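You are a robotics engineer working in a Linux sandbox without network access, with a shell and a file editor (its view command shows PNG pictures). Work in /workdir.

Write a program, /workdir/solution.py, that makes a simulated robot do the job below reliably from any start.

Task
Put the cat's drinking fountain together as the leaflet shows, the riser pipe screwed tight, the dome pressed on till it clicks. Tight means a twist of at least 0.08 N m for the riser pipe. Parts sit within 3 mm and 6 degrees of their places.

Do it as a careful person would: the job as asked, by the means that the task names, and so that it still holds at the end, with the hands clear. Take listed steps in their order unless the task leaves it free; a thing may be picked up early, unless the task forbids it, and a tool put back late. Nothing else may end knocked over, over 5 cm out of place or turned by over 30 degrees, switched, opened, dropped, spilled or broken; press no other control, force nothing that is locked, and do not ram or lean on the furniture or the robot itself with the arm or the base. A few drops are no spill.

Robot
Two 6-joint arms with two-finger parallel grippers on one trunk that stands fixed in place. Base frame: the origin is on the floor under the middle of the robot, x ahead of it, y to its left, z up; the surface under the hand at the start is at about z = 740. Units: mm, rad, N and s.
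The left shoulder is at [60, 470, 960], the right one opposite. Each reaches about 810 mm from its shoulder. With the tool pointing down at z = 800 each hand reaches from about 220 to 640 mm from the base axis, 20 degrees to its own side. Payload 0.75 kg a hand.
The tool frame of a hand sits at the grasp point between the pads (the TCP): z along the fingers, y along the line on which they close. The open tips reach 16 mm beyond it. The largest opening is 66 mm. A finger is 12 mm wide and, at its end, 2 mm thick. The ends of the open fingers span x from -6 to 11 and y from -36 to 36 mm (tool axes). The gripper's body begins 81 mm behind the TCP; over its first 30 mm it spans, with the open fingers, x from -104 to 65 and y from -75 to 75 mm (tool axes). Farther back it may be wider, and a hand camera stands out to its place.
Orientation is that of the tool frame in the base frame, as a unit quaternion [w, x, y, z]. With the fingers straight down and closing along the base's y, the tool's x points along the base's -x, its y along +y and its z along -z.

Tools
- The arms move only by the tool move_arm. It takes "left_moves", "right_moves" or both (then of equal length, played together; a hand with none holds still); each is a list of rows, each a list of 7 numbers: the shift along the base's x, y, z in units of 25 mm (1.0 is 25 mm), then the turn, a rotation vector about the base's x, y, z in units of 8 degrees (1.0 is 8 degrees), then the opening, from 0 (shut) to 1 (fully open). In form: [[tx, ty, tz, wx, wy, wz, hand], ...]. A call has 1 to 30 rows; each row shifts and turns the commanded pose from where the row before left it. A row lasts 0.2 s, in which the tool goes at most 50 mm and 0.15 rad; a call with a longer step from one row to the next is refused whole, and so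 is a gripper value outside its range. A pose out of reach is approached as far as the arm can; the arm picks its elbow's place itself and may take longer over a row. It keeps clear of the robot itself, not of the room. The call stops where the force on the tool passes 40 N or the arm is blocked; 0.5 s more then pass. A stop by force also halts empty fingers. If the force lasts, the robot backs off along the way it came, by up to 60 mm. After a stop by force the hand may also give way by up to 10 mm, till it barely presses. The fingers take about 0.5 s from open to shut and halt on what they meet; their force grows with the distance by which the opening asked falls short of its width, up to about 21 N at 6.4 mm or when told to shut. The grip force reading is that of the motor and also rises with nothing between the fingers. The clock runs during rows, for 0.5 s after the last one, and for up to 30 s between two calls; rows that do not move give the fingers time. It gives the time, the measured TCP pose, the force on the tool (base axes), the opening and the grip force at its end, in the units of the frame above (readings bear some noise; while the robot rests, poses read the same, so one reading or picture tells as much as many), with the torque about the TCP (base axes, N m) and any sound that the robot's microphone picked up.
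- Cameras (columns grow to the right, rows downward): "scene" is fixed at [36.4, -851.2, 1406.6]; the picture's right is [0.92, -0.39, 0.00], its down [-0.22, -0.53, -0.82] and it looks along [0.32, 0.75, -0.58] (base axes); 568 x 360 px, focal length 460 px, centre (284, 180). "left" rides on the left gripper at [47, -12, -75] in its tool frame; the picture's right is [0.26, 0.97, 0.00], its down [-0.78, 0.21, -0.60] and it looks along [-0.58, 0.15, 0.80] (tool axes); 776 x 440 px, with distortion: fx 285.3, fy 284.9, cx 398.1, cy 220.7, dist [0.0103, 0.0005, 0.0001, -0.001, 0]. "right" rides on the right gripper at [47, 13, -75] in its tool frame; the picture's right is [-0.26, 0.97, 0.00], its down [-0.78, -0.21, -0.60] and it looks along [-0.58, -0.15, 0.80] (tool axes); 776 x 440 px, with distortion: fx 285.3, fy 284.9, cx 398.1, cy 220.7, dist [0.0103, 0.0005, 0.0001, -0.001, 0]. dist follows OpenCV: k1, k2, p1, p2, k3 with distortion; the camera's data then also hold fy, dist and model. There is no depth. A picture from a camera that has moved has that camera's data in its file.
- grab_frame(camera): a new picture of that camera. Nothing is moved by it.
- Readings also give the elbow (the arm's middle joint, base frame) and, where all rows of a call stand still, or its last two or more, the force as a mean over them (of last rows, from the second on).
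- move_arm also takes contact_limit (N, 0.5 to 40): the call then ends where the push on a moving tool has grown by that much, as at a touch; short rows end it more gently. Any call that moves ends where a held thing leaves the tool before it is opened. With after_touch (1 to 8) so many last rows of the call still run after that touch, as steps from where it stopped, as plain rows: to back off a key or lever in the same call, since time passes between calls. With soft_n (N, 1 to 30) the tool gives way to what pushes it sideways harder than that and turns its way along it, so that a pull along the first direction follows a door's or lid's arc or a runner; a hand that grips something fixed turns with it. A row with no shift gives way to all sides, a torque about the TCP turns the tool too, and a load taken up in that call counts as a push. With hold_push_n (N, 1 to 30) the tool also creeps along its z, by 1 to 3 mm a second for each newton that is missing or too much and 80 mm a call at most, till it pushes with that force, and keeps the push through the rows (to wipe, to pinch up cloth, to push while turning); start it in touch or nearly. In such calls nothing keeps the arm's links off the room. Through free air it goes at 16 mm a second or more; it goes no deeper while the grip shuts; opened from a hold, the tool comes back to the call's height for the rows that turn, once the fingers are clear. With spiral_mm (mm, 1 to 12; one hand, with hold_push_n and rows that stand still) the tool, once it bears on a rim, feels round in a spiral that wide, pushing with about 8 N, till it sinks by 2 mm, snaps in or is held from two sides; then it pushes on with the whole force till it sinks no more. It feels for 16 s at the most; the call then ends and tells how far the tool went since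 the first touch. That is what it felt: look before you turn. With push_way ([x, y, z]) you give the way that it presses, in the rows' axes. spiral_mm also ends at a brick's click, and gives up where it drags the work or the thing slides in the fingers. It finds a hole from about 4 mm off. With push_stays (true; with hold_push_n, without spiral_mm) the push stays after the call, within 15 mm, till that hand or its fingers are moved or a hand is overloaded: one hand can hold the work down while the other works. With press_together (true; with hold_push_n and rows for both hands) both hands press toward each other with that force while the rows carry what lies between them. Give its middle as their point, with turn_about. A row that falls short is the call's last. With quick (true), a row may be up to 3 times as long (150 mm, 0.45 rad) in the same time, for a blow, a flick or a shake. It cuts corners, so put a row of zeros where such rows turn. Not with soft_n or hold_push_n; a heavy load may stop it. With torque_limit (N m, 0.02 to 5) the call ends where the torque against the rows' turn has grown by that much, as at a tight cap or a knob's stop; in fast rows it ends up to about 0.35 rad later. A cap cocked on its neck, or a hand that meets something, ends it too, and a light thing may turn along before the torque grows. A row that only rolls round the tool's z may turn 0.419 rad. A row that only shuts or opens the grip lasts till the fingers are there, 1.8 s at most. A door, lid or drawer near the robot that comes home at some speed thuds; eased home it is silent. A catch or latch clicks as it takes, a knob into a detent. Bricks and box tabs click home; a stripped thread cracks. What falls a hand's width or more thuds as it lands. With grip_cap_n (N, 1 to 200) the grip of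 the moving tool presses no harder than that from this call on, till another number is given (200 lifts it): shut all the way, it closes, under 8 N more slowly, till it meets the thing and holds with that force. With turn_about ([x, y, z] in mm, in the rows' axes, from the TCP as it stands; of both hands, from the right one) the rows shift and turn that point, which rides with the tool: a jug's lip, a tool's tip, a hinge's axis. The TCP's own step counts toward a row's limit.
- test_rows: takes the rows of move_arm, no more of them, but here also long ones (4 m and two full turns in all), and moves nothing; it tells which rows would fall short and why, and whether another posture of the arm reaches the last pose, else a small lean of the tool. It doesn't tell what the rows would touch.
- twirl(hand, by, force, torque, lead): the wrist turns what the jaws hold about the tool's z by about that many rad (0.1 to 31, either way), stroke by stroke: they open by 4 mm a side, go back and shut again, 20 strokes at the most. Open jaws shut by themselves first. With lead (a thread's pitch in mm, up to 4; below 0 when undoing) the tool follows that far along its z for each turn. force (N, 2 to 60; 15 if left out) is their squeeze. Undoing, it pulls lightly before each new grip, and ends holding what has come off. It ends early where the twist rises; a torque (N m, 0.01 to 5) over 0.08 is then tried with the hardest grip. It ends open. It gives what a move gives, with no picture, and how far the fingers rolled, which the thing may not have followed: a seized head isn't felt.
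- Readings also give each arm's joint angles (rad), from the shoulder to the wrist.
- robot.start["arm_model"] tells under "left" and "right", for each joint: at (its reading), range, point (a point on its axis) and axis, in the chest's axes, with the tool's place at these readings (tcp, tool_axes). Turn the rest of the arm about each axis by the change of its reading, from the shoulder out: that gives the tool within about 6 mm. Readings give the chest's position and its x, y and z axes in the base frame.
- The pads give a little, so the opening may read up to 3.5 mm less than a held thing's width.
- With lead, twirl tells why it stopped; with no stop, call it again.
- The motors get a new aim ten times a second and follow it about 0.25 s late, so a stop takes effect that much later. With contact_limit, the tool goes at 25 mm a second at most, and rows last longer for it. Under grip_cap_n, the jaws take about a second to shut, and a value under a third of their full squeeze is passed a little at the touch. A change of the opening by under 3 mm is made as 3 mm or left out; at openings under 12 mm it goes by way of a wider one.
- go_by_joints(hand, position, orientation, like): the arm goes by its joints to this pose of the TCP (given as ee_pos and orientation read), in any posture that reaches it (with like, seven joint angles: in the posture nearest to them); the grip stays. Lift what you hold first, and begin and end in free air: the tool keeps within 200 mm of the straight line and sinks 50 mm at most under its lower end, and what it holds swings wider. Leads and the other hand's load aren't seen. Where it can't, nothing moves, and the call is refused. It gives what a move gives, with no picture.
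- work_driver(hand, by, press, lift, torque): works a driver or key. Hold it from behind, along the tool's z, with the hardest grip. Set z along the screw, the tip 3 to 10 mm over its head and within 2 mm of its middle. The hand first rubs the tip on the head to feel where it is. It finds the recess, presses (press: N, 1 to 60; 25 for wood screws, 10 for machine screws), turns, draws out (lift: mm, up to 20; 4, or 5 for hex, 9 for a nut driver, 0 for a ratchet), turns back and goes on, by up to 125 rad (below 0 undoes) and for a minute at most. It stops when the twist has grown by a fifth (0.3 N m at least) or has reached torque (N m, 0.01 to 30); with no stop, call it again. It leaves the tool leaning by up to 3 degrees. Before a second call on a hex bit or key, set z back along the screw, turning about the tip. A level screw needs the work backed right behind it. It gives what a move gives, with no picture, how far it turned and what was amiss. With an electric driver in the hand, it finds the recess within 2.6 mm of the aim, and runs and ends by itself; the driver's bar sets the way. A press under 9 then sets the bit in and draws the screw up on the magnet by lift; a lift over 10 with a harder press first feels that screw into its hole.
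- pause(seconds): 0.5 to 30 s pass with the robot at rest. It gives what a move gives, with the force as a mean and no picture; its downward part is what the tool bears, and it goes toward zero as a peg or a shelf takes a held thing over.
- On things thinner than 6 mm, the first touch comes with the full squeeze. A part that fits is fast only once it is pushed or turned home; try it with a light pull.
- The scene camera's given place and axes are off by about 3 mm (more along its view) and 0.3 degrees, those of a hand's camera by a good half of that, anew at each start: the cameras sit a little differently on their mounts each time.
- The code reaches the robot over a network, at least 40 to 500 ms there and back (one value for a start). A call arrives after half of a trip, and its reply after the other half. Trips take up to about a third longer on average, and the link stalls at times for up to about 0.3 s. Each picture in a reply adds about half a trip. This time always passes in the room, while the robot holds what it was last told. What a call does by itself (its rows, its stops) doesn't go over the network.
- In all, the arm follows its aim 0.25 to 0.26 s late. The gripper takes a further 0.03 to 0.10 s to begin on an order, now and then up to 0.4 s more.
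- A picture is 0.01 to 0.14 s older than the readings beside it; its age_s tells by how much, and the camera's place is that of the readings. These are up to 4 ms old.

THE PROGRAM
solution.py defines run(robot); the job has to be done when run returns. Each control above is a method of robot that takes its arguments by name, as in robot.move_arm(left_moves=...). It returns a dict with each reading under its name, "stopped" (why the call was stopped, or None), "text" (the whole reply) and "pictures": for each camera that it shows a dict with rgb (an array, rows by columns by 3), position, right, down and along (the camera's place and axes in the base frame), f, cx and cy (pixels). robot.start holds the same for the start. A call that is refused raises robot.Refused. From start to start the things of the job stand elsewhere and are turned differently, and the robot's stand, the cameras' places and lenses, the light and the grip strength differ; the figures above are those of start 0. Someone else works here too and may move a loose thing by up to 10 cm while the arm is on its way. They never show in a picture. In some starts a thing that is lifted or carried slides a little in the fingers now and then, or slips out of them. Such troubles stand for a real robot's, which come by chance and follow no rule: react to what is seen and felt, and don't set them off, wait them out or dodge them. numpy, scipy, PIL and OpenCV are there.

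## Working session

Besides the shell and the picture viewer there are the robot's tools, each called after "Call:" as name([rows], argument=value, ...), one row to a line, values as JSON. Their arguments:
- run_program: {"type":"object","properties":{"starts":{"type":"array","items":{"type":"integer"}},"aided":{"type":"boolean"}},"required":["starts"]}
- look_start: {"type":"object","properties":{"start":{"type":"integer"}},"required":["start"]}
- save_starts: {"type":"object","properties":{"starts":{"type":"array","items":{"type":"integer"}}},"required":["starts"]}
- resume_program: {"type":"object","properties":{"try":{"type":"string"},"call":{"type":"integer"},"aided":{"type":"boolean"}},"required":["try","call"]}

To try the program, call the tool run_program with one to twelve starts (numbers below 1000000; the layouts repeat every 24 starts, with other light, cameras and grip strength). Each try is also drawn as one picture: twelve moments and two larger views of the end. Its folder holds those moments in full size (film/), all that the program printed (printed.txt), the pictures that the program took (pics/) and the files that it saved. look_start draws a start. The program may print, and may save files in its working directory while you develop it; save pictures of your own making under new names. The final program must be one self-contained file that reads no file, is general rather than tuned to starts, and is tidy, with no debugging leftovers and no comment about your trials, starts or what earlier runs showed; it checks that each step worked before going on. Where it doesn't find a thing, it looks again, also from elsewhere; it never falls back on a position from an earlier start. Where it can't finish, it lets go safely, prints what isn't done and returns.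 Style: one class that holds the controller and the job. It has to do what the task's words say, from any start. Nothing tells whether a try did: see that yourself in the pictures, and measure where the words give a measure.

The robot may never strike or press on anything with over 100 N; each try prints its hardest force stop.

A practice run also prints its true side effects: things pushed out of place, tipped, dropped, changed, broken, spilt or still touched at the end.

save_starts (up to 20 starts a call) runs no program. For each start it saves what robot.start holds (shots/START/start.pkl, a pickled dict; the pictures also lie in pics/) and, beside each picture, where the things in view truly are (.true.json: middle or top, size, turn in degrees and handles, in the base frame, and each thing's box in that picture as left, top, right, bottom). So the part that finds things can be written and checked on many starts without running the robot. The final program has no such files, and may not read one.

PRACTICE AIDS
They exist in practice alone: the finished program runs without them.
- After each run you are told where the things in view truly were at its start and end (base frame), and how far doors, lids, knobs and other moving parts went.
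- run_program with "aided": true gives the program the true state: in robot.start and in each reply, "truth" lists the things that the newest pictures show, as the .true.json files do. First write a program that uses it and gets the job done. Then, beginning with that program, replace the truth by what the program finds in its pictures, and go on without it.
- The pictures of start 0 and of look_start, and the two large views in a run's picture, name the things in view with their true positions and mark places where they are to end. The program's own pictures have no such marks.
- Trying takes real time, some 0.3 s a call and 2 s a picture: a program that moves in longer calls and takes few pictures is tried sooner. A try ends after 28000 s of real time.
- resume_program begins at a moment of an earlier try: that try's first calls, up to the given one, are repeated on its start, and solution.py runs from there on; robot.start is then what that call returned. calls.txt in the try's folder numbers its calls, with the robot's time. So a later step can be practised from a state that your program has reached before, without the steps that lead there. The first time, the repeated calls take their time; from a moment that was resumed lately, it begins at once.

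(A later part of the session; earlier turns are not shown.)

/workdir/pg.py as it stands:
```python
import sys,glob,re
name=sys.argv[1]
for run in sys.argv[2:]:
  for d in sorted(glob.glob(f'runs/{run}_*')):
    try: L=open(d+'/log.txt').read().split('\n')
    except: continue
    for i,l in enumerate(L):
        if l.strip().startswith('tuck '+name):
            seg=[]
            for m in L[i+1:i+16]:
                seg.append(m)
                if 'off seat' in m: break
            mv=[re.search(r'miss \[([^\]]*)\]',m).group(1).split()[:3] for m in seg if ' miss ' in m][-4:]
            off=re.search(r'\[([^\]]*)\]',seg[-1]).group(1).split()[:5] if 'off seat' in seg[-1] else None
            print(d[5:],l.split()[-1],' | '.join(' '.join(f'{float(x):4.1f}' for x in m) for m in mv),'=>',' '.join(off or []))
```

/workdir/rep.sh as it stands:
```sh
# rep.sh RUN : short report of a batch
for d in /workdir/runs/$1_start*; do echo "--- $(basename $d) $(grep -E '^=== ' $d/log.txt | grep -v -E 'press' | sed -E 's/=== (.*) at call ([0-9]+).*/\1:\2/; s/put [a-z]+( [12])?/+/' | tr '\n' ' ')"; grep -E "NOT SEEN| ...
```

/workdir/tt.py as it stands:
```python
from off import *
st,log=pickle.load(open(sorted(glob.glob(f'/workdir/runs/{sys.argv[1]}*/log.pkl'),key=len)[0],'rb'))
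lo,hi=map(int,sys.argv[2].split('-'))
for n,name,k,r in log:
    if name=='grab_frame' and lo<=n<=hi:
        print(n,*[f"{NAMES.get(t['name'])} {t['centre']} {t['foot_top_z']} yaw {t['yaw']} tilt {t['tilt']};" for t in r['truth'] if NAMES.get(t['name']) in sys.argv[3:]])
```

Call:
run_program(starts=[59,60,61,62,63,64,65,66,67,68,69,70], aided=true)

```text
start 59: the program ran to its end; ended at 792 s after 425 calls; force stops 0; side effects: none; picture: runs/039_start59/film.png
truly, at the start (base frame, mm): fountain basin middle [555.0, 20.0, 771.0], turned 53.0 degrees; water pump middle [485.0, 224.0, 764.0], turned -82.0 degrees; foam block middle [417.0, 308.0, 759.0], turned 12.0 degrees; foam block middle [417.0, 207.0, 759.0], turned -84.0 degrees; filter deck middle [603.0, 307.0, 752.0], turned -90.0 degrees; carbon filter middle [343.0, 397.0, 747.0], turned -156.0 degrees; carbon filter middle [278.0, 253.0, 747.0], turned -20.0 degrees; drinking dish middle [600.0, -273.0, 757.0], turned -90.0 degrees; spacer middle [483.0, -303.0, 755.0], turned -90.0 degrees; cascade saucer middle [448.0, -201.0, 753.0], turned -90.0 degrees; riser pipe middle [423.0, -295.0, 791.0], turned -90.0 degrees; bubbler dome middle [445.0, -365.0, 755.0], turned -90.0 degrees; filter tray middle [535.0, 307.0, 745.0], turned -90.0 degrees; dish tray middle [535.0, -273.0, 749.0], turned -90.0 degrees
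truly, at the end (base frame, mm): fountain basin middle [316.0, 0.0, 771.0], turned 53.0 degrees; filter deck middle [317.0, 1.0, 790.0], turned -127.0 degrees; carbon filter middle [350.0, 46.0, 794.0], turned -127.0 degrees; carbon filter middle [283.0, -43.0, 794.0], turned -127.0 degrees; drinking dish middle [317.0, 1.0, 809.0], turned -127.0 degrees; spacer middle [316.0, 0.0, 833.0], turned -42.0 degrees; cascade saucer middle [316.0, 0.0, 853.0], turned -64.0 degrees; riser pipe middle [316.0, 1.0, 826.0], turned 118.0 degrees; bubbler dome middle [316.0, 1.0, 874.0], turned -98.0 degrees; filter tray middle [535.0, 307.0, 745.0], turned -90.0 degrees; dish tray middle [535.0, -273.0, 749.0], turned -90.0 degrees
done up to ['dome']

start 60: the program ran to its end; ended at 1113 s after 540 calls; force stops 0; side effects: none; picture: runs/039_start60/film.png
truly, at the start (base frame, mm): fountain basin middle [590.0, -81.0, 771.0], turned -112.0 degrees; water pump middle [535.0, 124.0, 764.0], turned -82.0 degrees; foam block middle [404.0, 217.0, 755.0], turned -176.0 degrees; foam block middle [467.0, 107.0, 759.0], turned -84.0 degrees; filter deck middle [653.0, 207.0, 752.0], turned -90.0 degrees; carbon filter middle [502.0, 300.0, 751.0], turned -93.0 degrees; carbon filter middle [502.0, 223.0, 751.0], turned -87.0 degrees; drinking dish middle [650.0, -373.0, 757.0], turned -90.0 degrees; spacer middle [533.0, -403.0, 755.0], turned -90.0 degrees; cascade saucer middle [498.0, -301.0, 753.0], turned -90.0 degrees; riser pipe middle [473.0, -395.0, 791.0], turned -90.0 degrees; bubbler dome middle [495.0, -465.0, 755.0], turned -90.0 degrees; filter tray middle [585.0, 207.0, 745.0], turned -90.0 degrees; dish tray middle [585.0,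 -373.0, 749.0], turned -90.0 degrees
truly, at the end (base frame, mm): fountain basin middle [327.0, -9.0, 771.0], turned -114.0 degrees; filter deck middle [327.0, -9.0, 790.0], turned -113.0 degrees; carbon filter middle [349.0, 42.0, 793.0], turned -113.0 degrees; carbon filter middle [305.0, -60.0, 794.0], turned -113.0 degrees; drinking dish middle [328.0, -9.0, 809.0], turned -114.0 degrees; cascade saucer middle [328.0, -10.0, 853.0], turned -54.0 degrees; riser pipe middle [328.0, -9.0, 826.0], turned 124.0 degrees; bubbler dome middle [328.0, -9.0, 874.0], turned 11.0 degrees; dish tray middle [587.0, -372.0, 749.0], turned -90.0 degrees; filter tray middle [585.0, 207.0, 745.0], turned -90.0 degrees
done up to ['dome']

start 61: the program ran to its end; ended at 849 s after 449 calls; force stops 0; side effects: none; picture: runs/039_start61/film.png
truly, at the start (base frame, mm): fountain basin middle [595.0, 98.0, 771.0], turned -97.0 degrees; water pump middle [535.0, 274.0, 764.0], turned -82.0 degrees; foam block middle [350.0, 322.0, 755.0], turned 117.0 degrees; foam block middle [467.0, 257.0, 759.0], turned -84.0 degrees; filter deck middle [653.0, 357.0, 752.0], turned -90.0 degrees; carbon filter middle [502.0, 450.0, 751.0], turned -93.0 degrees; carbon filter middle [502.0, 373.0, 751.0], turned -87.0 degrees; drinking dish middle [650.0, -223.0, 757.0], turned -90.0 degrees; spacer middle [533.0, -253.0, 755.0], turned -90.0 degrees; cascade saucer middle [498.0, -151.0, 753.0], turned -90.0 degrees; riser pipe middle [473.0, -245.0, 791.0], turned -90.0 degrees; bubbler dome middle [495.0, -315.0, 755.0], turned -90.0 degrees; filter tray middle [585.0, 357.0, 745.0], turned -90.0 degrees
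truly, at the end (base frame, mm): fountain basin middle [319.0, 10.0, 771.0], turned -96.0 degrees; filter deck middle [319.0, 11.0, 790.0], turned -96.0 degrees; carbon filter middle [314.0, -44.0, 794.0], turned -96.0 degrees; carbon filter middle [325.0, 66.0, 794.0], turned -96.0 degrees; drinking dish middle [319.0, 11.0, 809.0], turned -96.0 degrees; cascade saucer middle [319.0, 10.0, 853.0], turned -65.0 degrees; riser pipe middle [319.0, 10.0, 826.0], turned 137.0 degrees; bubbler dome middle [319.0, 11.0, 874.0], turned -89.0 degrees; filter tray middle [585.0, 357.0, 745.0], turned -90.0 degrees; dish tray middle [585.0, -223.0, 749.0], turned -90.0 degrees
done up to ['dome']

start 62: the program ran to its end; ended at 844 s after 458 calls; force stops 0; side effects: none; picture: runs/039_start62/film.png
truly, at the start (base frame, mm): fountain basin middle [553.0, -74.0, 771.0], turned -110.0 degrees; water pump middle [491.0, 121.0, 764.0], turned -79.0 degrees; foam block middle [279.0, 172.0, 755.0], turned 104.0 degrees; foam block middle [424.0, 101.0, 759.0], turned -81.0 degrees; filter deck middle [604.0, 210.0, 752.0], turned -87.0 degrees; carbon filter middle [449.0, 296.0, 751.0], turned -90.0 degrees; carbon filter middle [483.0, 206.0, 751.0], turned 14.0 degrees; drinking dish middle [600.0, -373.0, 757.0], turned -90.0 degrees; spacer middle [469.0, -408.0, 755.0], turned 31.0 degrees; cascade saucer middle [448.0, -301.0, 753.0], turned -90.0 degrees; riser pipe middle [423.0, -395.0, 791.0], turned -90.0 degrees; bubbler dome middle [445.0, -465.0, 755.0], turned -90.0 degrees; filter tray middle [537.0, 207.0, 745.0], turned -87.0 degrees
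truly, at the end (base frame, mm): fountain basin middle [306.0, -16.0, 771.0], turned -111.0 degrees; filter deck middle [307.0, -15.0, 790.0], turned -111.0 degrees; carbon filter middle [288.0, -68.0, 794.0], turned -111.0 degrees; carbon filter middle [326.0, 36.0, 794.0], turned 70.0 degrees; drinking dish middle [307.0, -15.0, 809.0], turned -111.0 degrees; cascade saucer middle [306.0, -16.0, 853.0], turned -48.0 degrees; riser pipe middle [307.0, -16.0, 826.0], turned 129.0 degrees; bubbler dome middle [307.0, -16.0, 874.0], turned -21.0 degrees; dish tray middle [535.0, -373.0, 749.0], turned -90.0 degrees; filter tray middle [537.0, 207.0, 745.0], turned -87.0 degrees
done up to ['dome']

start 63: the program ran to its end; ended at 840 s after 428 calls; force stops 0; side effects: none; picture: runs/039_start63/film.png
truly, at the start (base frame, mm): fountain basin middle [522.0, 12.0, 771.0], turned -177.0 degrees; water pump middle [485.0, 224.0, 764.0], turned -82.0 degrees; foam block middle [311.0, 284.0, 755.0], turned -5.0 degrees; foam block middle [417.0, 207.0, 759.0], turned -84.0 degrees; filter deck middle [603.0, 307.0, 752.0], turned -90.0 degrees; carbon filter middle [370.0, 467.0, 747.0], turned -73.0 degrees; carbon filter middle [452.0, 323.0, 751.0], turned -87.0 degrees; drinking dish middle [600.0, -273.0, 757.0], turned -90.0 degrees; spacer middle [483.0, -303.0, 755.0], turned -90.0 degrees; cascade saucer middle [448.0, -201.0, 753.0], turned -90.0 degrees; riser pipe middle [423.0, -295.0, 791.0], turned -90.0 degrees; bubbler dome middle [445.0, -365.0, 755.0], turned -90.0 degrees; filter tray middle [535.0, 307.0, 745.0], turned -90.0 degrees; dish tray middle [535.0, -273.0, 749.0], turned -90.0 degrees
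truly, at the end (base frame, mm): fountain basin middle [345.0, -1.0, 771.0], turned -176.0 degrees; filter deck middle [345.0, 0.0, 790.0], turned -176.0 degrees; carbon filter middle [401.0, 4.0, 794.0], turned -176.0 degrees; carbon filter middle [290.0, -4.0, 794.0], turned -176.0 degrees; drinking dish middle [345.0, 0.0, 809.0], turned 4.0 degrees; spacer middle [346.0, -1.0, 833.0], turned -60.0 degrees; cascade saucer middle [345.0, -1.0, 853.0], turned -54.0 degrees; riser pipe middle [346.0, -1.0, 826.0], turned 130.0 degrees; bubbler dome middle [345.0, -1.0, 874.0], turned -85.0 degrees; filter tray middle [535.0, 307.0, 745.0], turned -90.0 degrees; dish tray middle [535.0, -273.0, 749.0], turned -90.0 degrees
done up to ['dome']

start 64: the program ran to its end; ended at 874 s after 465 calls; force stops 0; side effects: none; picture: runs/039_start64/film.png
truly, at the start (base frame, mm): fountain basin middle [521.0, 12.0, 771.0], turned 82.0 degrees; water pump middle [485.0, 224.0, 764.0], turned -82.0 degrees; foam block middle [281.0, 257.0, 755.0], turned 134.0 degrees; foam block middle [417.0, 207.0, 759.0], turned -84.0 degrees; filter deck middle [603.0, 307.0, 752.0], turned -90.0 degrees; carbon filter middle [452.0, 400.0, 751.0], turned -93.0 degrees; carbon filter middle [447.0, 313.0, 751.0], turned -154.0 degrees; drinking dish middle [608.0, -292.0, 757.0], turned -93.0 degrees; spacer middle [254.0, -240.0, 751.0], turned 155.0 degrees; cascade saucer middle [460.0, -212.0, 753.0], turned -93.0 degrees; riser pipe middle [430.0, -304.0, 791.0], turned -93.0 degrees; bubbler dome middle [448.0, -375.0, 755.0], turned -93.0 degrees; filter tray middle [535.0, 307.0, 745.0], turned -90.0 degrees
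truly, at the end (base frame, mm): fountain basin middle [330.0, -6.0, 771.0], turned 80.0 degrees; filter deck middle [331.0, -5.0, 790.0], turned -100.0 degrees; carbon filter middle [322.0, -60.0, 794.0], turned -100.0 degrees; carbon filter middle [341.0, 49.0, 794.0], turned 80.0 degrees; drinking dish middle [331.0, -5.0, 809.0], turned -100.0 degrees; spacer middle [331.0, -5.0, 833.0], turned 147.0 degrees; cascade saucer middle [331.0, -6.0, 853.0], turned -69.0 degrees; riser pipe middle [331.0, -5.0, 826.0], turned 135.0 degrees; bubbler dome middle [331.0, -5.0, 874.0], turned -99.0 degrees; filter tray middle [535.0, 307.0, 745.0], turned -90.0 degrees; dish tray middle [543.0, -288.0, 749.0], turned -93.0 degrees
done up to ['dome']

start 65: the program ran to its end; ended at 1051 s after 447 calls; force stops 0; side effects: none; picture: runs/039_start65/film.png
truly, at the start (base frame, mm): fountain basin middle [542.0, -70.0, 771.0], turned 176.0 degrees; water pump middle [485.0, 124.0, 764.0], turned -82.0 degrees; foam block middle [324.0, 205.0, 755.0], turned -54.0 degrees; foam block middle [417.0, 107.0, 759.0], turned -84.0 degrees; filter deck middle [603.0, 207.0, 752.0], turned -90.0 degrees; carbon filter middle [452.0, 300.0, 751.0], turned -93.0 degrees; carbon filter middle [446.0, 211.0, 751.0], turned 18.0 degrees; drinking dish middle [600.0, -373.0, 757.0], turned -90.0 degrees; spacer middle [463.0, -381.0, 755.0], turned -93.0 degrees; cascade saucer middle [448.0, -301.0, 753.0], turned -90.0 degrees; riser pipe middle [423.0, -395.0, 791.0], turned -90.0 degrees; bubbler dome middle [445.0, -465.0, 755.0], turned -90.0 degrees; filter tray middle [535.0, 207.0, 745.0], turned -90.0 degrees; dish tray middle [535.0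, -373.0, 749.0], turned -90.0 degrees
truly, at the end (base frame, mm): fountain basin middle [341.0, -8.0, 771.0], turned 166.0 degrees; filter deck middle [341.0, -8.0, 790.0], turned 165.0 degrees; carbon filter middle [395.0, -21.0, 794.0], turned 166.0 degrees; carbon filter middle [288.0, 7.0, 794.0], turned -15.0 degrees; drinking dish middle [341.0, -8.0, 809.0], turned -14.0 degrees; spacer middle [341.0, -9.0, 833.0], turned -50.0 degrees; cascade saucer middle [341.0, -9.0, 853.0], turned -45.0 degrees; riser pipe middle [341.0, -8.0, 826.0], turned 143.0 degrees; bubbler dome middle [341.0, -8.0, 874.0], turned -105.0 degrees; dish tray middle [535.0, -373.0, 749.0], turned -90.0 degrees; filter tray middle [535.0, 207.0, 745.0], turned -90.0 degrees
done up to ['dome']

start 66: the program ran to its end; ended at 1019 s after 466 calls; force stops 0; side effects: none; picture: runs/039_start66/film.png
truly, at the start (base frame, mm): fountain basin middle [535.0, 17.0, 771.0], turned 83.0 degrees; water pump middle [485.0, 224.0, 764.0], turned -82.0 degrees; foam block middle [362.0, 320.0, 755.0], turned 97.0 degrees; foam block middle [417.0, 207.0, 759.0], turned -84.0 degrees; filter deck middle [603.0, 307.0, 752.0], turned -90.0 degrees; carbon filter middle [452.0, 400.0, 751.0], turned -93.0 degrees; carbon filter middle [452.0, 323.0, 751.0], turned -87.0 degrees; drinking dish middle [600.0, -273.0, 757.0], turned -90.0 degrees; spacer middle [483.0, -303.0, 755.0], turned -90.0 degrees; cascade saucer middle [448.0, -201.0, 753.0], turned -90.0 degrees; riser pipe middle [423.0, -295.0, 791.0], turned -90.0 degrees; bubbler dome middle [445.0, -365.0, 755.0], turned -90.0 degrees; filter tray middle [535.0, 307.0, 745.0], turned -90.0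 degrees; dish tray middle [535.0, -273.0, 749.0], turned -90.0 degrees
truly, at the end (base frame, mm): fountain basin middle [308.0, 1.0, 771.0], turned 84.0 degrees; filter deck middle [308.0, 1.0, 790.0], turned -96.0 degrees; carbon filter middle [302.0, -54.0, 794.0], turned -96.0 degrees; carbon filter middle [314.0, 56.0, 794.0], turned 84.0 degrees; drinking dish middle [308.0, 2.0, 809.0], turned -96.0 degrees; cascade saucer middle [308.0, 1.0, 853.0], turned -65.0 degrees; riser pipe middle [308.0, 1.0, 826.0], turned 126.0 degrees; bubbler dome middle [308.0, 1.0, 874.0], turned -96.0 degrees; filter tray middle [535.0, 307.0, 745.0], turned -90.0 degrees; dish tray middle [535.0, -273.0, 749.0], turned -90.0 degrees
done up to ['dome']

start 67: the program ran to its end; ended at 899 s after 435 calls; force stops 0; side effects: none; picture: runs/039_start67/film.png
truly, at the start (base frame, mm): fountain basin middle [531.0, -96.0, 771.0], turned -97.0 degrees; water pump middle [485.0, 124.0, 764.0], turned -82.0 degrees; foam block middle [417.0, 157.0, 759.0], turned -96.0 degrees; foam block middle [417.0, 107.0, 759.0], turned -84.0 degrees; filter deck middle [603.0, 207.0, 752.0], turned -90.0 degrees; carbon filter middle [452.0, 300.0, 751.0], turned -93.0 degrees; carbon filter middle [295.0, 149.0, 747.0], turned 167.0 degrees; drinking dish middle [600.0, -373.0, 757.0], turned -90.0 degrees; spacer middle [483.0, -403.0, 755.0], turned -90.0 degrees; cascade saucer middle [448.0, -301.0, 753.0], turned -90.0 degrees; riser pipe middle [423.0, -395.0, 791.0], turned -90.0 degrees; bubbler dome middle [445.0, -465.0, 755.0], turned -90.0 degrees; filter tray middle [535.0, 207.0, 745.0], turned -90.0 degrees; dish tray middle [535.0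, -373.0, 749.0], turned -90.0 degrees
truly, at the end (base frame, mm): fountain basin middle [284.0, -26.0, 771.0], turned -97.0 degrees; filter deck middle [284.0, -26.0, 790.0], turned -97.0 degrees; carbon filter middle [277.0, -81.0, 794.0], turned -97.0 degrees; carbon filter middle [291.0, 28.0, 793.0], turned -97.0 degrees; drinking dish middle [284.0, -25.0, 809.0], turned -97.0 degrees; cascade saucer middle [284.0, -26.0, 853.0], turned -37.0 degrees; riser pipe middle [284.0, -26.0, 826.0], turned 144.0 degrees; bubbler dome middle [284.0, -26.0, 874.0], turned -95.0 degrees; dish tray middle [535.0, -373.0, 749.0], turned -90.0 degrees; filter tray middle [535.0, 207.0, 745.0], turned -90.0 degrees
done up to ['dome']

start 68: the program ran to its end; ended at 977 s after 449 calls; force stops 0; side effects: none; picture: runs/039_start68/film.png
truly, at the start (base frame, mm): fountain basin middle [526.0, -66.0, 771.0], turned -77.0 degrees; water pump middle [477.0, 124.0, 764.0], turned -83.0 degrees; foam block middle [422.0, 164.0, 759.0], turned -143.0 degrees; foam block middle [409.0, 107.0, 759.0], turned -85.0 degrees; filter deck middle [596.0, 205.0, 752.0], turned -91.0 degrees; carbon filter middle [445.0, 300.0, 751.0], turned -94.0 degrees; carbon filter middle [445.0, 223.0, 751.0], turned -88.0 degrees; drinking dish middle [610.0, -388.0, 757.0], turned -93.0 degrees; spacer middle [251.0, -370.0, 751.0], turned -150.0 degrees; cascade saucer middle [461.0, -309.0, 753.0], turned -93.0 degrees; riser pipe middle [432.0, -402.0, 791.0], turned -93.0 degrees; bubbler dome middle [450.0, -473.0, 755.0], turned -93.0 degrees; filter tray middle [528.0, 206.0, 745.0], turned -91.0 degrees
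truly, at the end (base frame, mm): fountain basin middle [307.0, -11.0, 771.0], turned -37.0 degrees; filter deck middle [308.0, -11.0, 790.0], turned 143.0 degrees; carbon filter middle [264.0, 23.0, 794.0], turned -37.0 degrees; carbon filter middle [352.0, -44.0, 794.0], turned 143.0 degrees; drinking dish middle [308.0, -11.0, 809.0], turned -37.0 degrees; spacer middle [307.0, -12.0, 833.0], turned -115.0 degrees; cascade saucer middle [307.0, -12.0, 853.0], turned -45.0 degrees; riser pipe middle [307.0, -11.0, 826.0], turned 144.0 degrees; bubbler dome middle [307.0, -11.0, 874.0], turned -94.0 degrees; dish tray middle [545.0, -385.0, 749.0], turned -93.0 degrees; filter tray middle [528.0, 206.0, 745.0], turned -91.0 degrees
done up to ['dome']

start 69: the program ran to its end; ended at 791 s after 450 calls; force stops 0; side effects: none; picture: runs/039_start69/film.png
truly, at the start (base frame, mm): fountain basin middle [568.0, 107.0, 771.0], turned -155.0 degrees; water pump middle [488.0, 302.0, 764.0], turned -81.0 degrees; foam block middle [347.0, 363.0, 755.0], turned 32.0 degrees; foam block middle [420.0, 284.0, 759.0], turned -83.0 degrees; filter deck middle [604.0, 388.0, 752.0], turned -89.0 degrees; carbon filter middle [451.0, 477.0, 751.0], turned -92.0 degrees; carbon filter middle [452.0, 400.0, 751.0], turned -86.0 degrees; drinking dish middle [600.0, -173.0, 757.0], turned -90.0 degrees; spacer middle [483.0, -203.0, 755.0], turned -90.0 degrees; cascade saucer middle [448.0, -101.0, 753.0], turned -90.0 degrees; riser pipe middle [423.0, -195.0, 791.0], turned -90.0 degrees; bubbler dome middle [445.0, -265.0, 755.0], turned -90.0 degrees; dish tray middle [535.0, -173.0, 749.0], turned -90.0 degrees; filter tray middle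 [536.0, 386.0, 745.0], turned -89.0 degrees
truly, at the end (base frame, mm): fountain basin middle [326.0, 17.0, 771.0], turned -144.0 degrees; filter deck middle [327.0, 18.0, 790.0], turned -143.0 degrees; carbon filter middle [371.0, 52.0, 794.0], turned -143.0 degrees; carbon filter middle [282.0, -15.0, 794.0], turned -143.0 degrees; drinking dish middle [327.0, 19.0, 809.0], turned -144.0 degrees; spacer middle [327.0, 19.0, 833.0], turned -75.0 degrees; cascade saucer middle [327.0, 19.0, 853.0], turned -84.0 degrees; riser pipe middle [326.0, 18.0, 826.0], turned 131.0 degrees; bubbler dome middle [326.0, 18.0, 874.0], turned -73.0 degrees; filter tray middle [536.0, 386.0, 745.0], turned -89.0 degrees; dish tray middle [535.0, -173.0, 749.0], turned -90.0 degrees
done up to ['dome']

start 70: the program ran to its end; ended at 838 s after 445 calls; force stops 0; side effects: none; picture: runs/039_start70/film.png
truly, at the start (base frame, mm): fountain basin middle [552.0, -64.0, 771.0], turned -6.0 degrees; water pump middle [485.0, 92.0, 764.0], turned -82.0 degrees; foam block middle [287.0, 167.0, 755.0], turned 19.0 degrees; foam block middle [416.0, 75.0, 759.0], turned -84.0 degrees; filter deck middle [603.0, 174.0, 752.0], turned -90.0 degrees; carbon filter middle [452.0, 268.0, 751.0], turned -93.0 degrees; carbon filter middle [472.0, 187.0, 751.0], turned 80.0 degrees; drinking dish middle [605.0, -391.0, 757.0], turned -92.0 degrees; spacer middle [249.0, -404.0, 751.0], turned -1.0 degrees; cascade saucer middle [455.0, -314.0, 753.0], turned -92.0 degrees; riser pipe middle [427.0, -408.0, 791.0], turned -92.0 degrees; bubbler dome middle [447.0, -478.0, 755.0], turned -92.0 degrees; filter tray middle [535.0, 175.0, 745.0], turned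 -90.0 degrees; dish tray middle [540.0, -389.0, 749.0], turned -92.0 degrees
truly, at the end (base frame, mm): fountain basin middle [306.0, -22.0, 771.0], turned -25.0 degrees; filter deck middle [307.0, -21.0, 790.0], turned 156.0 degrees; carbon filter middle [257.0, 2.0, 794.0], turned 156.0 degrees; carbon filter middle [357.0, -44.0, 794.0], turned -24.0 degrees; drinking dish middle [307.0, -21.0, 809.0], turned -25.0 degrees; spacer middle [306.0, -22.0, 833.0], turned -80.0 degrees; cascade saucer middle [306.0, -22.0, 853.0], turned -54.0 degrees; riser pipe middle [306.0, -22.0, 826.0], turned 139.0 degrees; bubbler dome middle [306.0, -22.0, 874.0], turned 31.0 degrees; dish tray middle [540.0, -389.0, 749.0], turned -92.0 degrees; filter tray middle [535.0, 175.0, 745.0], turned -90.0 degrees
done up to ['dome']
```

```bash
cd /workdir; export OMP_NUM_THREADS=1; python audit.py 039 | tr '\n' ';'; echo; bash rep.sh 039 2>&1 | cut -c1-230 | grep -v "put together"; python pg.py dish 039
```

```text
039_start59 11 ;039_start60 11 {('foam', 0): (3.8, 3.0, 89, 0.0, 536)};039_start61 11 ;039_start62 11 ;039_start63 11 ;039_start64 11 ;039_start65 11 ;039_start66 11 ;039_start67 11 ;039_start68 11 ;039_start69 11 {('filter', 1): (2.7, 0.0, 1, 1.0, 446)};039_start70 11 ;
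--- 039_start59 basin:18 pump:46 +:57 foam 1:71 +:81 foam 2:97 +:106 pipe:121 +:133 deck:206 +:219 filter 1:241 +:250 filter 2:265 +:274 dish:288 +:301 spacer:331 +:340 saucer:360 +:369 dome:390 +:399 end:425 
--- 039_start60 basin:18 pump:33 +:47 foam 1:61 +:71 +:119 +:158 +:185 foam 2:200 +:212 pipe:226 +:238 deck:315 +:328 filter 1:356 +:365 filter 2:379 +:388 dish:403 +:417 spacer:444 +:453 saucer:474 +:485 dome:505 +:516 end:540 
   [85] NOT SEEN foam 1
   [93] NOT SEEN foam 1
--- 039_start61 basin:18 pump:31 +:43 foam 1:58 +:67 foam 2:91 +:102 pipe:117 +:129 deck:217 +:231 filter 1:257 +:266 filter 2:281 +:291 dish:315 +:327 spacer:350 +:359 saucer:382 +:392 dome:412 +:423 end:449 
--- 039_start62 basin:31 pump:57 +:70 foam 1:84 +:93 foam 2:108 +:118 pipe:135 +:147 deck:227 +:239 filter 1:264 +:287 filter 2:302 +:311 dish:326 +:338 spacer:365 +:374 saucer:394 +:403 dome:424 +:433 end:458 
   [268] NOT SEEN filter 1
   [274] NOT SEEN filter 1
--- 039_start63 basin:18 pump:31 +:42 foam 1:57 +:66 foam 2:81 +:90 pipe:107 +:120 deck:206 +:220 filter 1:242 +:256 filter 2:270 +:279 dish:295 +:307 spacer:337 +:346 saucer:367 +:376 dome:396 +:405 end:428 
   [244] NOT SEEN filter 1
--- 039_start64 basin:18 pump:30 +:42 foam 1:57 +:66 foam 2:80 +:89 pipe:106 +:118 deck:228 +:240 filter 1:262 +:273 filter 2:289 +:299 dish:313 +:348 spacer:371 +:381 saucer:405 +:414 dome:432 +:441 end:465 
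   [27] move_arm None ["right hand out of reach, approached as far as the arm can: row 1 (row 1: the arm can't take that pose from this posture; short by 0.0 mm and 0.052
   [323] move_arm stopped in row 7 (right hand): the held thing left the tool; the commanded pose is now the measured one ['stopped in row 7 (right hand): the held thing 
the dish slipped out of the fingers
--- 039_start65 basin:31 pump:45 +:57 foam 1:72 +:83 foam 2:98 +:107 pipe:123 +:135 deck:215 +:229 filter 1:253 +:263 filter 2:277 +:287 dish:303 +:317 spacer:347 +:358 saucer:381 +:390 dome:414 +:423 end:447 
--- 039_start66 basin:44 pump:59 +:70 foam 1:86 +:95 foam 2:120 +:131 pipe:145 +:157 deck:242 +:255 filter 1:285 +:295 filter 2:312 +:323 dish:339 +:353 spacer:378 +:388 saucer:406 +:415 dome:433 +:443 end:466 
--- 039_start67 basin:18 pump:42 +:54 foam 1:70 +:81 foam 2:97 +:109 pipe:123 +:136 deck:215 +:229 filter 1:252 +:263 filter 2:277 +:286 dish:300 +:313 spacer:341 +:350 saucer:370 +:379 dome:399 +:410 end:435 
--- 039_start68 basin:18 pump:45 +:56 foam 1:71 +:80 foam 2:96 +:105 pipe:119 +:132 deck:211 +:224 filter 1:261 +:272 filter 2:288 +:297 dish:314 +:328 spacer:355 +:365 saucer:383 +:392 dome:414 +:423 end:449 
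   [245] NOT SEEN deck
   [250] NOT SEEN deck
--- 039_start69 basin:18 pump:30 +:41 foam 1:56 +:65 foam 2:80 +:91 pipe:106 +:118 deck:231 +:243 filter 1:266 +:275 filter 2:290 +:300 dish:316 +:328 spacer:358 +:368 saucer:387 +:396 dome:418 +:427 end:450 
--- 039_start70 basin:31 pump:56 +:70 foam 1:86 +:95 foam 2:110 +:119 pipe:136 +:149 deck:220 +:234 filter 1:258 +:270 filter 2:285 +:295 dish:311 +:323 spacer:351 +:362 saucer:383 +:393 dome:411 +:420 end:445 
039_start59 0  0.7 -0.7  0.5 | -1.5  2.6  1.6 | -0.8  2.7  2.3 |  1.0 -0.2  0.8 => 1.2 -0.1 54.3 0.5 -0.
039_start60 0  1.0  1.2  2.7 |  2.8  0.8 -0.6 |  5.0  0.6  2.0 |  2.0  1.9  3.4 => 1.8 1.9 56.9 0.1 -0.3
039_start61 0  0.4 -0.3 -0.3 |  1.3 -0.4  0.2 |  1.0  0.5  0.6 |  0.1 -0.9 -0.8 => 0.3 -1. 52.9 -0.2 -0.4
039_start62 0  0.0 -0.6  0.1 |  0.4  1.3  0.1 |  2.1  0.0  0.8 |  0.3 -0.1 -0.2 => 0.1 0.2 53. 0.2 -0.
039_start63 0 -1.0 -0.1  1.1 | -0.2  2.2 -0.3 |  0.4  1.9 -0.0 | -0.3  0.3 -1.9 => -0.7 0.2 51.4 0.1 0.2
039_start64 0  0.3 -0.6  0.7 |  1.3  1.9  1.9 |  1.0  1.2  2.5 |  1.1  1.0  3.2 => 1.3 1.6 56.9 0.7 -0.5
039_start65 0 -0.0 -0.1 -0.7 |  0.7  1.7  0.1 |  2.6  1.0 -0.6 | -0.5 -1.3 -4.1 => -0.5 -1.5 48.9 -0.3 0.4
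039_start66 0  0.3 -1.2 -0.8 |  0.7  0.9  1.0 |  2.6  0.6  0.1 |  0.4 -0.5 -0.3 => 0.1 -1.1 53.3 0.5 -0.6
039_start67 0  0.6  0.6 -0.9 |  0.9  3.8  0.7 |  0.8  3.5  0.7 | -0.8  0.8 -3.0 => -1. 0.7 50.5 -0. 0.1
039_start68 0  0.1 -0.2  0.5 | -1.6  3.2  2.5 | -1.2  3.3  3.7 | -0.1 -0.7  0.6 => 0.3 -0.5 53.9 0.2 -0.1
039_start69 0 -0.2 -0.4  2.4 |  1.0  4.4  6.2 | -0.2  4.5  5.6 | -0.4 -0.5  1.5 => -0.3 -0.6 55. 0.2 -0.2
039_start70 0  0.7 -0.0  0.1 |  1.5  0.6  1.1 |  2.5  1.2  1.7 |  0.3  0.2 -0.4 => 0.3 0.4 53. 0.3 -0.
```

```bash
cd /workdir; export OMP_NUM_THREADS=1; awk '/=== foam 1/,/=== foam 2/' runs/039_start60/log.txt | grep -v truth | cut -c1-175 | sed -n 1,95p; python tt.py 039_start60 69-125 foam basin | cut -c1-260
```

```text
=== foam 1 at call 61, t 153.6
   plan foam 1 left cost 28 lean 0.1 seat [34.5  0.   6. ] 3.14 room 7.8 5.0
   plan foam 1 left cost 28 lean 0.1 seat [34.5  0.   6. ] 3.14 room 7.8 5.0
   [62] left at [473.4 105.1 819.6] miss [ 1.   0.9 -0.6  0.1  0.1  0.1] gap 66.0 F [0.9, -0.6, 2.9] t 159.0 
   [63] left saw basin:32/0.84 deck:120/0.99 foam 1:58/1.00 S 7 cam [-0.1 -0.2 -0.7 -0.1  0.1 -0.1]
   [64] left at [473.7 104.  789.1] miss [ 1.1  0.3 -0.5 -0.3 -0.3  0.1] gap 48.1 F [1.2, -0.5, 2.7] t 161.6 
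   [65] left saw basin:26/1.00 deck:64/0.92 foam 1:74/1.00 S 11 cam [ 0.2 -0.1  0.6 -0.1 -0.1 -0. ]
   [66] left at [473.3 103.5 777.1] miss [ 1.  -0.4  1.5 -0.4 -0.2  0.2] gap 48.1 F [-2.2, 2.3, 1.7] t 164.3 
   [67] left at [472.  104.6 775.1] miss [-0.2  0.8 -0.5  0.1  0.   0. ] gap 48.1 F [-4.8, 4.7, 1.8] t 166.0 
   [68] left grip 0 gap 30.7 3.0
   [69] left at [469.  103.9 799.2] miss [-2.3  0.2 -0.8  0.1  0.6 -0.1] gap 30.7 F [0.5, 0.2, -3.7] t 170.5 
   [70] left at [467.6 104.1 828. ] miss [-1.4  0.2 -1.1  0.   0.3 -0.2] gap 30.7 F [1.4, -0.8, -3.7] t 172.5 
   [71] left saw basin:34/1.00 deck:118/0.99 foam 1:51/0.86 S 7 cam [-0.   0.3 -0.4  0.   0.1 -0. ]
=== put foam 1 at call 71, t 172.5
   [72] left at [344.4  21.7 805.1] miss [ 0.2  1.1 -0.3  0.1  0.2  0.3] gap 30.7 F [0.8, -0.3, 2.5] t 177.9 
   [73] left saw basin:113/0.78 foam 1:51/0.86 pump:83/0.99 S 3 cam [-0.2  0.6  0.4 -0.   0.  -0. ]
    tuck foam 1 9 0
   [74] left at [343.2  24.4 795.2] miss [-0.3 -0.1  0.5  0.1  0.3 -0.1] gap 30.7 F [4.9, -6.7, -3.4] t 181.4 
   [75] left saw basin:111/0.67 foam 1:51/0.86 pump:89/0.81 S 4 cam [-0.2  1.  -0.   0.  -0.   0. ]
   [76] left at [343.3  24.2 787. ] miss [ 0.  -0.4  2.  -0.2  0.2 -0.1] gap 30.7 F [-4.7, 7.6, 4.9] t 184.4 
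   [77] left at [341.   29.1 787.5] miss [-0.8  0.6  2.5 -0.2  0.2 -0. ] gap 29.4 F [4.0, -6.7, -2.0] t 187.0 
   [78] left at [345.   24.6 783.2] miss [1.  4.4 2.4 0.2 0.4 0.5] gap 29.9 F [-5.0, 10.3, 9.0] t 190.0 
   [79] left at [346.   23.7 782.6] miss [2.1 3.2 5.4 0.  0.1 0.6] gap 30.4 F [-7.8, 15.7, 12.5] t 192.1 
   [80] left saw basin:39/0.92 foam 1:28/0.86 pump:108/0.82 S 2 cam [-0.2  0.1  0.2 -0.  -0.  -0. ]
      foam 1 off seat [ 2.   3.1  6.8 -0.1  0.   0.2]
   [81] left at [345.3  23.3 789.2] miss [-0.9 -0.1  0.1 -0.2  0.1  0. ] gap 29.6 F [1.7, -3.2, -3.7] t 194.8 
    tuck foam 1 9 1
   [82] left at [347.8  24.6 793.9] miss [-0.1  2.  -1.4  0.   0.1 -0.2] gap 29.6 F [-4.2, 5.7, 1.8] t 197.7 
   [83] left at [347.7  24.1 795.2] miss [-0.1  1.4 -0.1  0.1  0.2 -0.2] gap 29.6 F [-4.1, 5.9, -0.6] t 199.3 
   [84] left at [347.8  24.  795.4] miss [0.1 1.3 0.1 0.1 0.3 0.1] gap 29.6 F [-3.1, 5.2, -0.6] t 201.0 
   [85] left saw basin:103/0.67 pump:94/0.85 S 8 cam [ 0.4  0.1 -0.1  0.  -0.  -0. ]
   [85] NOT SEEN foam 1
   [86] left at [347.6  24.8 784. ] miss [ 0.   2.2 -1.5  0.2  0.2  0.4] gap 29.6 F [0.1, 2.5, 4.4] t 204.1 
   [87] left at [355.2  24.3 785.2] miss [ 3.8  0.1 -0.3 -0.1 -0.1  0.7] gap 29.6 F [-5.7, 6.9, 2.9] t 206.2 
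   [88] left at [349.1  22.4 782.4] miss [ 5.1  2.2  1.6 -0.6 -0.2  1.2] gap 29.6 F [5.8, -8.3, -2.7] t 209.4 
   [89] left at [349.4  21.9 782.2] miss [ 5.5  1.6  5.1 -0.3 -0.3  0.8] gap 29.9 F [-4.6, 10.4, 7.8] t 211.4 
   [90] left saw basin:40/0.82 foam 1:29/0.79 pump:104/0.83 S 2 cam [-0.2 -0.   0.1 -0.   0.  -0. ]
      foam 1 off seat [ 5.3  1.8  6.8 -0.  -0.4  0.9]
   [91] left at [349.5  20.2 791.5] miss [ 0.3 -1.9  2.6 -0.5 -0.1  0.2] gap 29.6 F [2.1, -2.6, -3.2] t 214.2 
    tuck foam 1 9 2
   [92] left at [344.3  25.4 794.9] miss [ 1.   1.   0.4  0.3 -0.1  0.4] gap 29.6 F [5.6, -6.3, -3.6] t 217.0 
   [93] left saw basin:111/0.66 pump:87/0.77 S 1 cam [ 0.1 -0.   0.2 -0.  -0.   0. ]
   [93] NOT SEEN foam 1
   [94] left at [344.2  25.5 783.6] miss [ 0.9  1.1 -1.3 -0.   0.3  0.4] gap 29.6 F [-3.6, 8.0, 6.4] t 220.1 
   [95] left at [342.1  28.9 783.8] miss [ 0.3  0.7 -1.1 -0.1  0.4  0.2] gap 29.4 F [6.9, -8.5, -4.9] t 222.0 
   [96] left at [345.   22.9 782.8] miss [1.  2.7 2.  0.1 0.3 0.8] gap 29.6 F [-3.4, 7.8, 6.4] t 225.0 
   [97] left at [345.4  22.5 782.4] miss [1.5 2.3 5.4 0.2 0.2 0.6] gap 30.4 F [-6.3, 12.7, 11.8] t 227.1 
   [98] left saw basin:61/0.95 foam 1:28/0.86 pump:108/0.84 S 2 cam [-0.1  0.1  0.3 -0.   0.  -0. ]
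      foam 1 off seat [ 1.3  1.9  6.5 -0.2  0.2  0.4]
   [99] left at [346.3  20.6 778.8] miss [ 2.5  0.3  5.7 -0.1 -0.1  0.3] gap 30.7 F [-7.6, 14.2, 11.0] t 230.3 
   [100] left grip 39.5 gap 39.5 0.1
   [101] left at [345.   17.  818.5] miss [-0.1 -2.   0.2 -0.3  0.1  0.2] gap 39.5 F [-0.3, 0.0, -3.0] t 234.2 
   [102] left at [344.5  17.1 843.2] miss [-0.5  0.1 -0.3 -0.2 -0.   0.2] gap 65.5 F [0.1, -0.9, -2.9] t 235.8 
   [103] left saw basin:190/0.62 pump:100/0.91 S 3 cam [ 0.2 -0.1  0.6  0.  -0.   0. ]
   [103] left saw foam 1:52/0.79 S 22 cam [-0. -0. -0. -0.  0.  0.]
      foam 1 off seat [ 3.9 10.7  2.5  6.5 -1.5  0.2]
   [104] left at [345.3  16.9 884.9] miss [ 0.5 -0.1  1.2 -0.2 -0.3  0.3] gap 65.5 F [1.0, 0.7, -3.9] t 238.5 
   [105] left saw basin:197/0.69 pump:83/0.86 S 3 cam [ 0.1 -0.1  0.4 -0.1 -0.   0. ]
   [105] left saw foam 1:41/0.78 S 5 cam [-0.  0. -0. -0.  0.  0.]
      foam 1 off seat [ 4.3 11.7  2.6 10.7 -3.4 -0.2]
   plan foam 1 right cost 22 lean 0.0 seat [34.5  0.   6. ] 3.14 room 6.9 5.2
   [106] left at [290.1 398.6 990.3] miss [ 0.3 -1.5  1.1 -0.  -0.7 -0.1] gap 65.5 F [5.1, -2.4, 0.7] t 244.8 
   [107] right at [345.1  13.9 901.2] miss [ 2.5 -1.8 -1.8 -0.1  0.3 -0.4] gap 65.8 F [-3.8, -7.1, -0.1] t 249.5 
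   [108] right saw basin:153/0.87 deck:163/0.99 filter 1:74/1.00 filter 2:86/1.00 foam 1:33/0.88 foam 2:24/1.00 pump:77/0.83 S 8 cam [-0.3 -0.   0.5 -0.1  0.1  0.1]
   plan foam 1 right cost 23 lean 0.0 seat [34.5  0.   6. ] 3.14 room 5.4 5.2
   [109] right at [349.1  28.1 821.9] miss [-0.5 -3.6 -1.  -0.1  0.1 -0.3] gap 65.8 F [0.2, -0.2, 2.4] t 254.0 
   [110] right saw basin:106/0.73 foam 2:28/1.00 pump:120/0.75 S 1 cam [-0.1 -0.3 -0.2  0.   0.  -0. ]
   [110] right saw foam 1:55/0.76 S 3 cam [-0. -0.  0. -0.  0. -0.]
   [111] right at [350.7  34.1 788.3] miss [ 0.6  0.7 -2.4 -0.4  0.1 -0. ] gap 43.9 F [-0.1, 1.6, 1.3] t 256.9 
   [112] right saw basin:68/0.68 pump:166/0.96 S 3 cam [ 0.1  0.1 -0.3 -0.   0.   0. ]
   [112] right saw foam 1:72/0.58 S 2 cam [-0.  0.  0. -0. -0.  0.]
   [113] right at [350.1  32.9 774. ] miss [-0.2 -0.2 -2.7 -0.6  0.2  0.2] gap 43.9 F [-3.4, -4.5, 2.2] t 259.7 
   [114] right at [350.9  33.5 774.2] miss [ 0.6  0.4 -2.5 -0.3  0.2 -0.2] gap 43.9 F [3.7, 7.7, -3.0] t 261.3 
   [115] right at [351.8  35.3 777.5] miss [ 1.5  2.2  0.7  0.4 -0.2  0. ] gap 43.9 F [5.4, 9.9, -2.6] t 262.9 
   [116] right grip 0 gap 30.4 5.3
   [117] right at [354.3  38.9 805.2] miss [ 3.   3.5  2.1  0.2 -0.5  0.1] gap 30.4 F [-0.2, 0.7, -3.7] t 267.4 
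   [118] right at [355.5  40.9 839.4] miss [ 1.2  2.   4.1  0.4 -0.3  0.4] gap 30.4 F [-0.3, -0.7, -3.6] t 269.5 
   [119] right saw basin:138/0.90 filter 2:63/0.97 foam 2:28/1.00 pump:26/0.96 S 9 cam [-0.4 -0.3  0.7 -0.   0.1 -0. ]
   [119] right saw foam 1:57/0.49 S 2 cam [-0.  0. -0.  0.  0. -0.]
=== put foam 1 at call 119, t 269.5
   [120] right at [352.9  32.7 809.3] miss [ 5.3  2.2  3.3  0.4 -0.2  0.2] gap 30.4 F [-6.0, -11.4, 0.1] t 274.6 
   [121] right saw basin:104/0.60 foam 2:20/1.00 pump:123/0.81 S 4 cam [ 0.  -0.  -0.6  0.  -0.   0. ]
   [121] right saw foam 1:57/0.49 S 0 cam [-0.  0. -0.  0.  0. -0.]
    tuck foam 1 9 0
   [122] right at [344.2  32.2 800.9] miss [ 0.7  4.2  4.2  1.  -0.5  0.4] gap 30.4 F [5.8, 10.3, 1.7] t 278.4 
   [123] right at [343.5  31.2 796.5] miss [ 0.1  3.4  0.   0.7 -0.6  0.2] gap 30.4 F [1.0, 1.5, 4.1] t 280.2 
   [124] right at [343.1  30.2 795.7] miss [-0.3  2.3 -0.8  0.3 -0.1  0.2] gap 30.4 F [1.8, 4.2, -0.2] t 281.9 
   [125] right saw basin:100/0.71 pump:153/0.72 S 9 cam [ 0.5  1.2 -0.3 -0.   0.  -0. ]
   [125] right saw foam 1:54/0.48 S 4 cam [ 0. -0. -0. -0.  0. -0.]
   [126] right at [343.6  30.4 788.9] miss [ 0.1  2.9  2.3  0.6 -0.2 -0.2] gap 30.2 F [-0.6, -1.7, 2.4] t 285.0 
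   [127] right at [342.4  28.2 793.1] miss [ 2.7  2.3  6.4  1.  -0.7 -0.1] gap 30.4 F [8.9, 13.3, 1.5] t 287.2 
   [128] right at [344.6  30.6 781.2] miss [-2.7  0.7 -0.6  0.2  0.  -0.1] gap 30.4 F [-2.6, -3.6, 2.8] t 290.5 
   [129] right at [344.7  31.3 779. ] miss [-2.6  1.2  1.   0.   0.2  0. ] gap 30.2 F [-3.3, -4.7, 3.3] t 292.3 
   [130] right saw basin:54/0.93 pump:183/0.92 S 27 cam [ 0.4 -0.1 -0.5  0.   0.1  0. ]
   [130] right saw foam 1:39/0.90 S 39 cam [-0.  -0.  -0.1 -0.   0.  -0. ]
71 basin [327.0, -7.0, 771.0] [740.0, 802.0] yaw -113.0 tilt 0; foam [404.0, 217.0, 755.0] [740.0, 770.0] yaw -176.0 tilt 0; foam [462.0, 107.0, 812.0] [797.0, 828.0] yaw -84.0 tilt 1;
73 basin [327.0, -7.0, 771.0] [740.0, 802.0] yaw -113.0 tilt 0; foam [404.0, 217.0, 755.0] [740.0, 770.0] yaw -176.0 tilt 0; foam [340.0, 26.0, 789.0] [774.0, 804.0] yaw -113.0 tilt 0;
75 basin [327.0, -7.0, 771.0] [740.0, 802.0] yaw -113.0 tilt 0; foam [404.0, 217.0, 755.0] [740.0, 770.0] yaw -176.0 tilt 0; foam [339.0, 25.0, 779.0] [760.0, 797.0] yaw -114.0 tilt 15;
80 basin [327.0, -7.0, 771.0] [740.0, 802.0] yaw -113.0 tilt 0; foam [404.0, 217.0, 755.0] [740.0, 770.0] yaw -176.0 tilt 0; foam [341.0, 26.0, 769.0] [752.0, 785.0] yaw -114.0 tilt 15;
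85 basin [327.0, -7.0, 771.0] [740.0, 802.0] yaw -113.0 tilt 0; foam [404.0, 217.0, 755.0] [740.0, 770.0] yaw -176.0 tilt 0; foam [340.0, 25.0, 781.0] [762.0, 801.0] yaw -110.0 tilt 28;
90 basin [327.0, -8.0, 771.0] [740.0, 802.0] yaw -113.0 tilt 0; foam [404.0, 217.0, 755.0] [740.0, 770.0] yaw -176.0 tilt 0; foam [344.0, 25.0, 769.0] [752.0, 785.0] yaw -113.0 tilt 15;
93 basin [327.0, -8.0, 771.0] [740.0, 802.0] yaw -113.0 tilt 0; foam [404.0, 217.0, 755.0] [740.0, 770.0] yaw -176.0 tilt 0; foam [340.0, 26.0, 781.0] [762.0, 800.0] yaw -117.0 tilt 27;
98 basin [327.0, -8.0, 771.0] [740.0, 802.0] yaw -113.0 tilt 0; foam [404.0, 217.0, 755.0] [740.0, 770.0] yaw -176.0 tilt 0; foam [340.0, 25.0, 769.0] [752.0, 786.0] yaw -113.0 tilt 16;
103 basin [327.0, -8.0, 771.0] [740.0, 802.0] yaw -113.0 tilt 0; foam [404.0, 217.0, 755.0] [740.0, 770.0] yaw -176.0 tilt 0; foam [343.0, 29.0, 762.0] [747.0, 778.0] yaw -113.0 tilt 53;
105 basin [327.0, -8.0, 771.0] [740.0, 802.0] yaw -113.0 tilt 0; foam [404.0, 217.0, 755.0] [740.0, 770.0] yaw -176.0 tilt 0; foam [343.0, 29.0, 762.0] [747.0, 778.0] yaw -113.0 tilt 53;
108 basin [327.0, -8.0, 771.0] [740.0, 802.0] yaw -113.0 tilt 0; foam [404.0, 217.0, 755.0] [740.0, 770.0] yaw -176.0 tilt 0; foam [343.0, 29.0, 762.0] [747.0, 778.0] yaw -113.0 tilt 53;
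110 basin [327.0, -8.0, 771.0] [740.0, 802.0] yaw -113.0 tilt 0; foam [404.0, 217.0, 755.0] [740.0, 770.0] yaw -176.0 tilt 0; foam [343.0, 29.0, 762.0] [747.0, 778.0] yaw -113.0 tilt 53;
112 basin [327.0, -8.0, 771.0] [740.0, 802.0] yaw -113.0 tilt 0; foam [404.0, 217.0, 755.0] [740.0, 770.0] yaw -176.0 tilt 0; foam [343.0, 29.0, 762.0] [747.0, 778.0] yaw -113.0 tilt 53;
119 basin [327.0, -8.0, 771.0] [740.0, 802.0] yaw -113.0 tilt 0; foam [404.0, 217.0, 755.0] [740.0, 770.0] yaw -176.0 tilt 0; foam [347.0, 35.0, 824.0] [809.0, 840.0] yaw -114.0 tilt 52;
121 basin [327.0, -8.0, 771.0] [740.0, 802.0] yaw -113.0 tilt 0; foam [404.0, 217.0, 755.0] [740.0, 770.0] yaw -176.0 tilt 0; foam [343.0, 24.0, 794.0] [779.0, 809.0] yaw -123.0 tilt 64;
125 basin [327.0, -8.0, 771.0] [740.0, 802.0] yaw -113.0 tilt 0; foam [404.0, 217.0, 755.0] [740.0, 770.0] yaw -176.0 tilt 0; foam [337.0, 25.0, 785.0] [770.0, 800.0] yaw -146.0 tilt 73;
```

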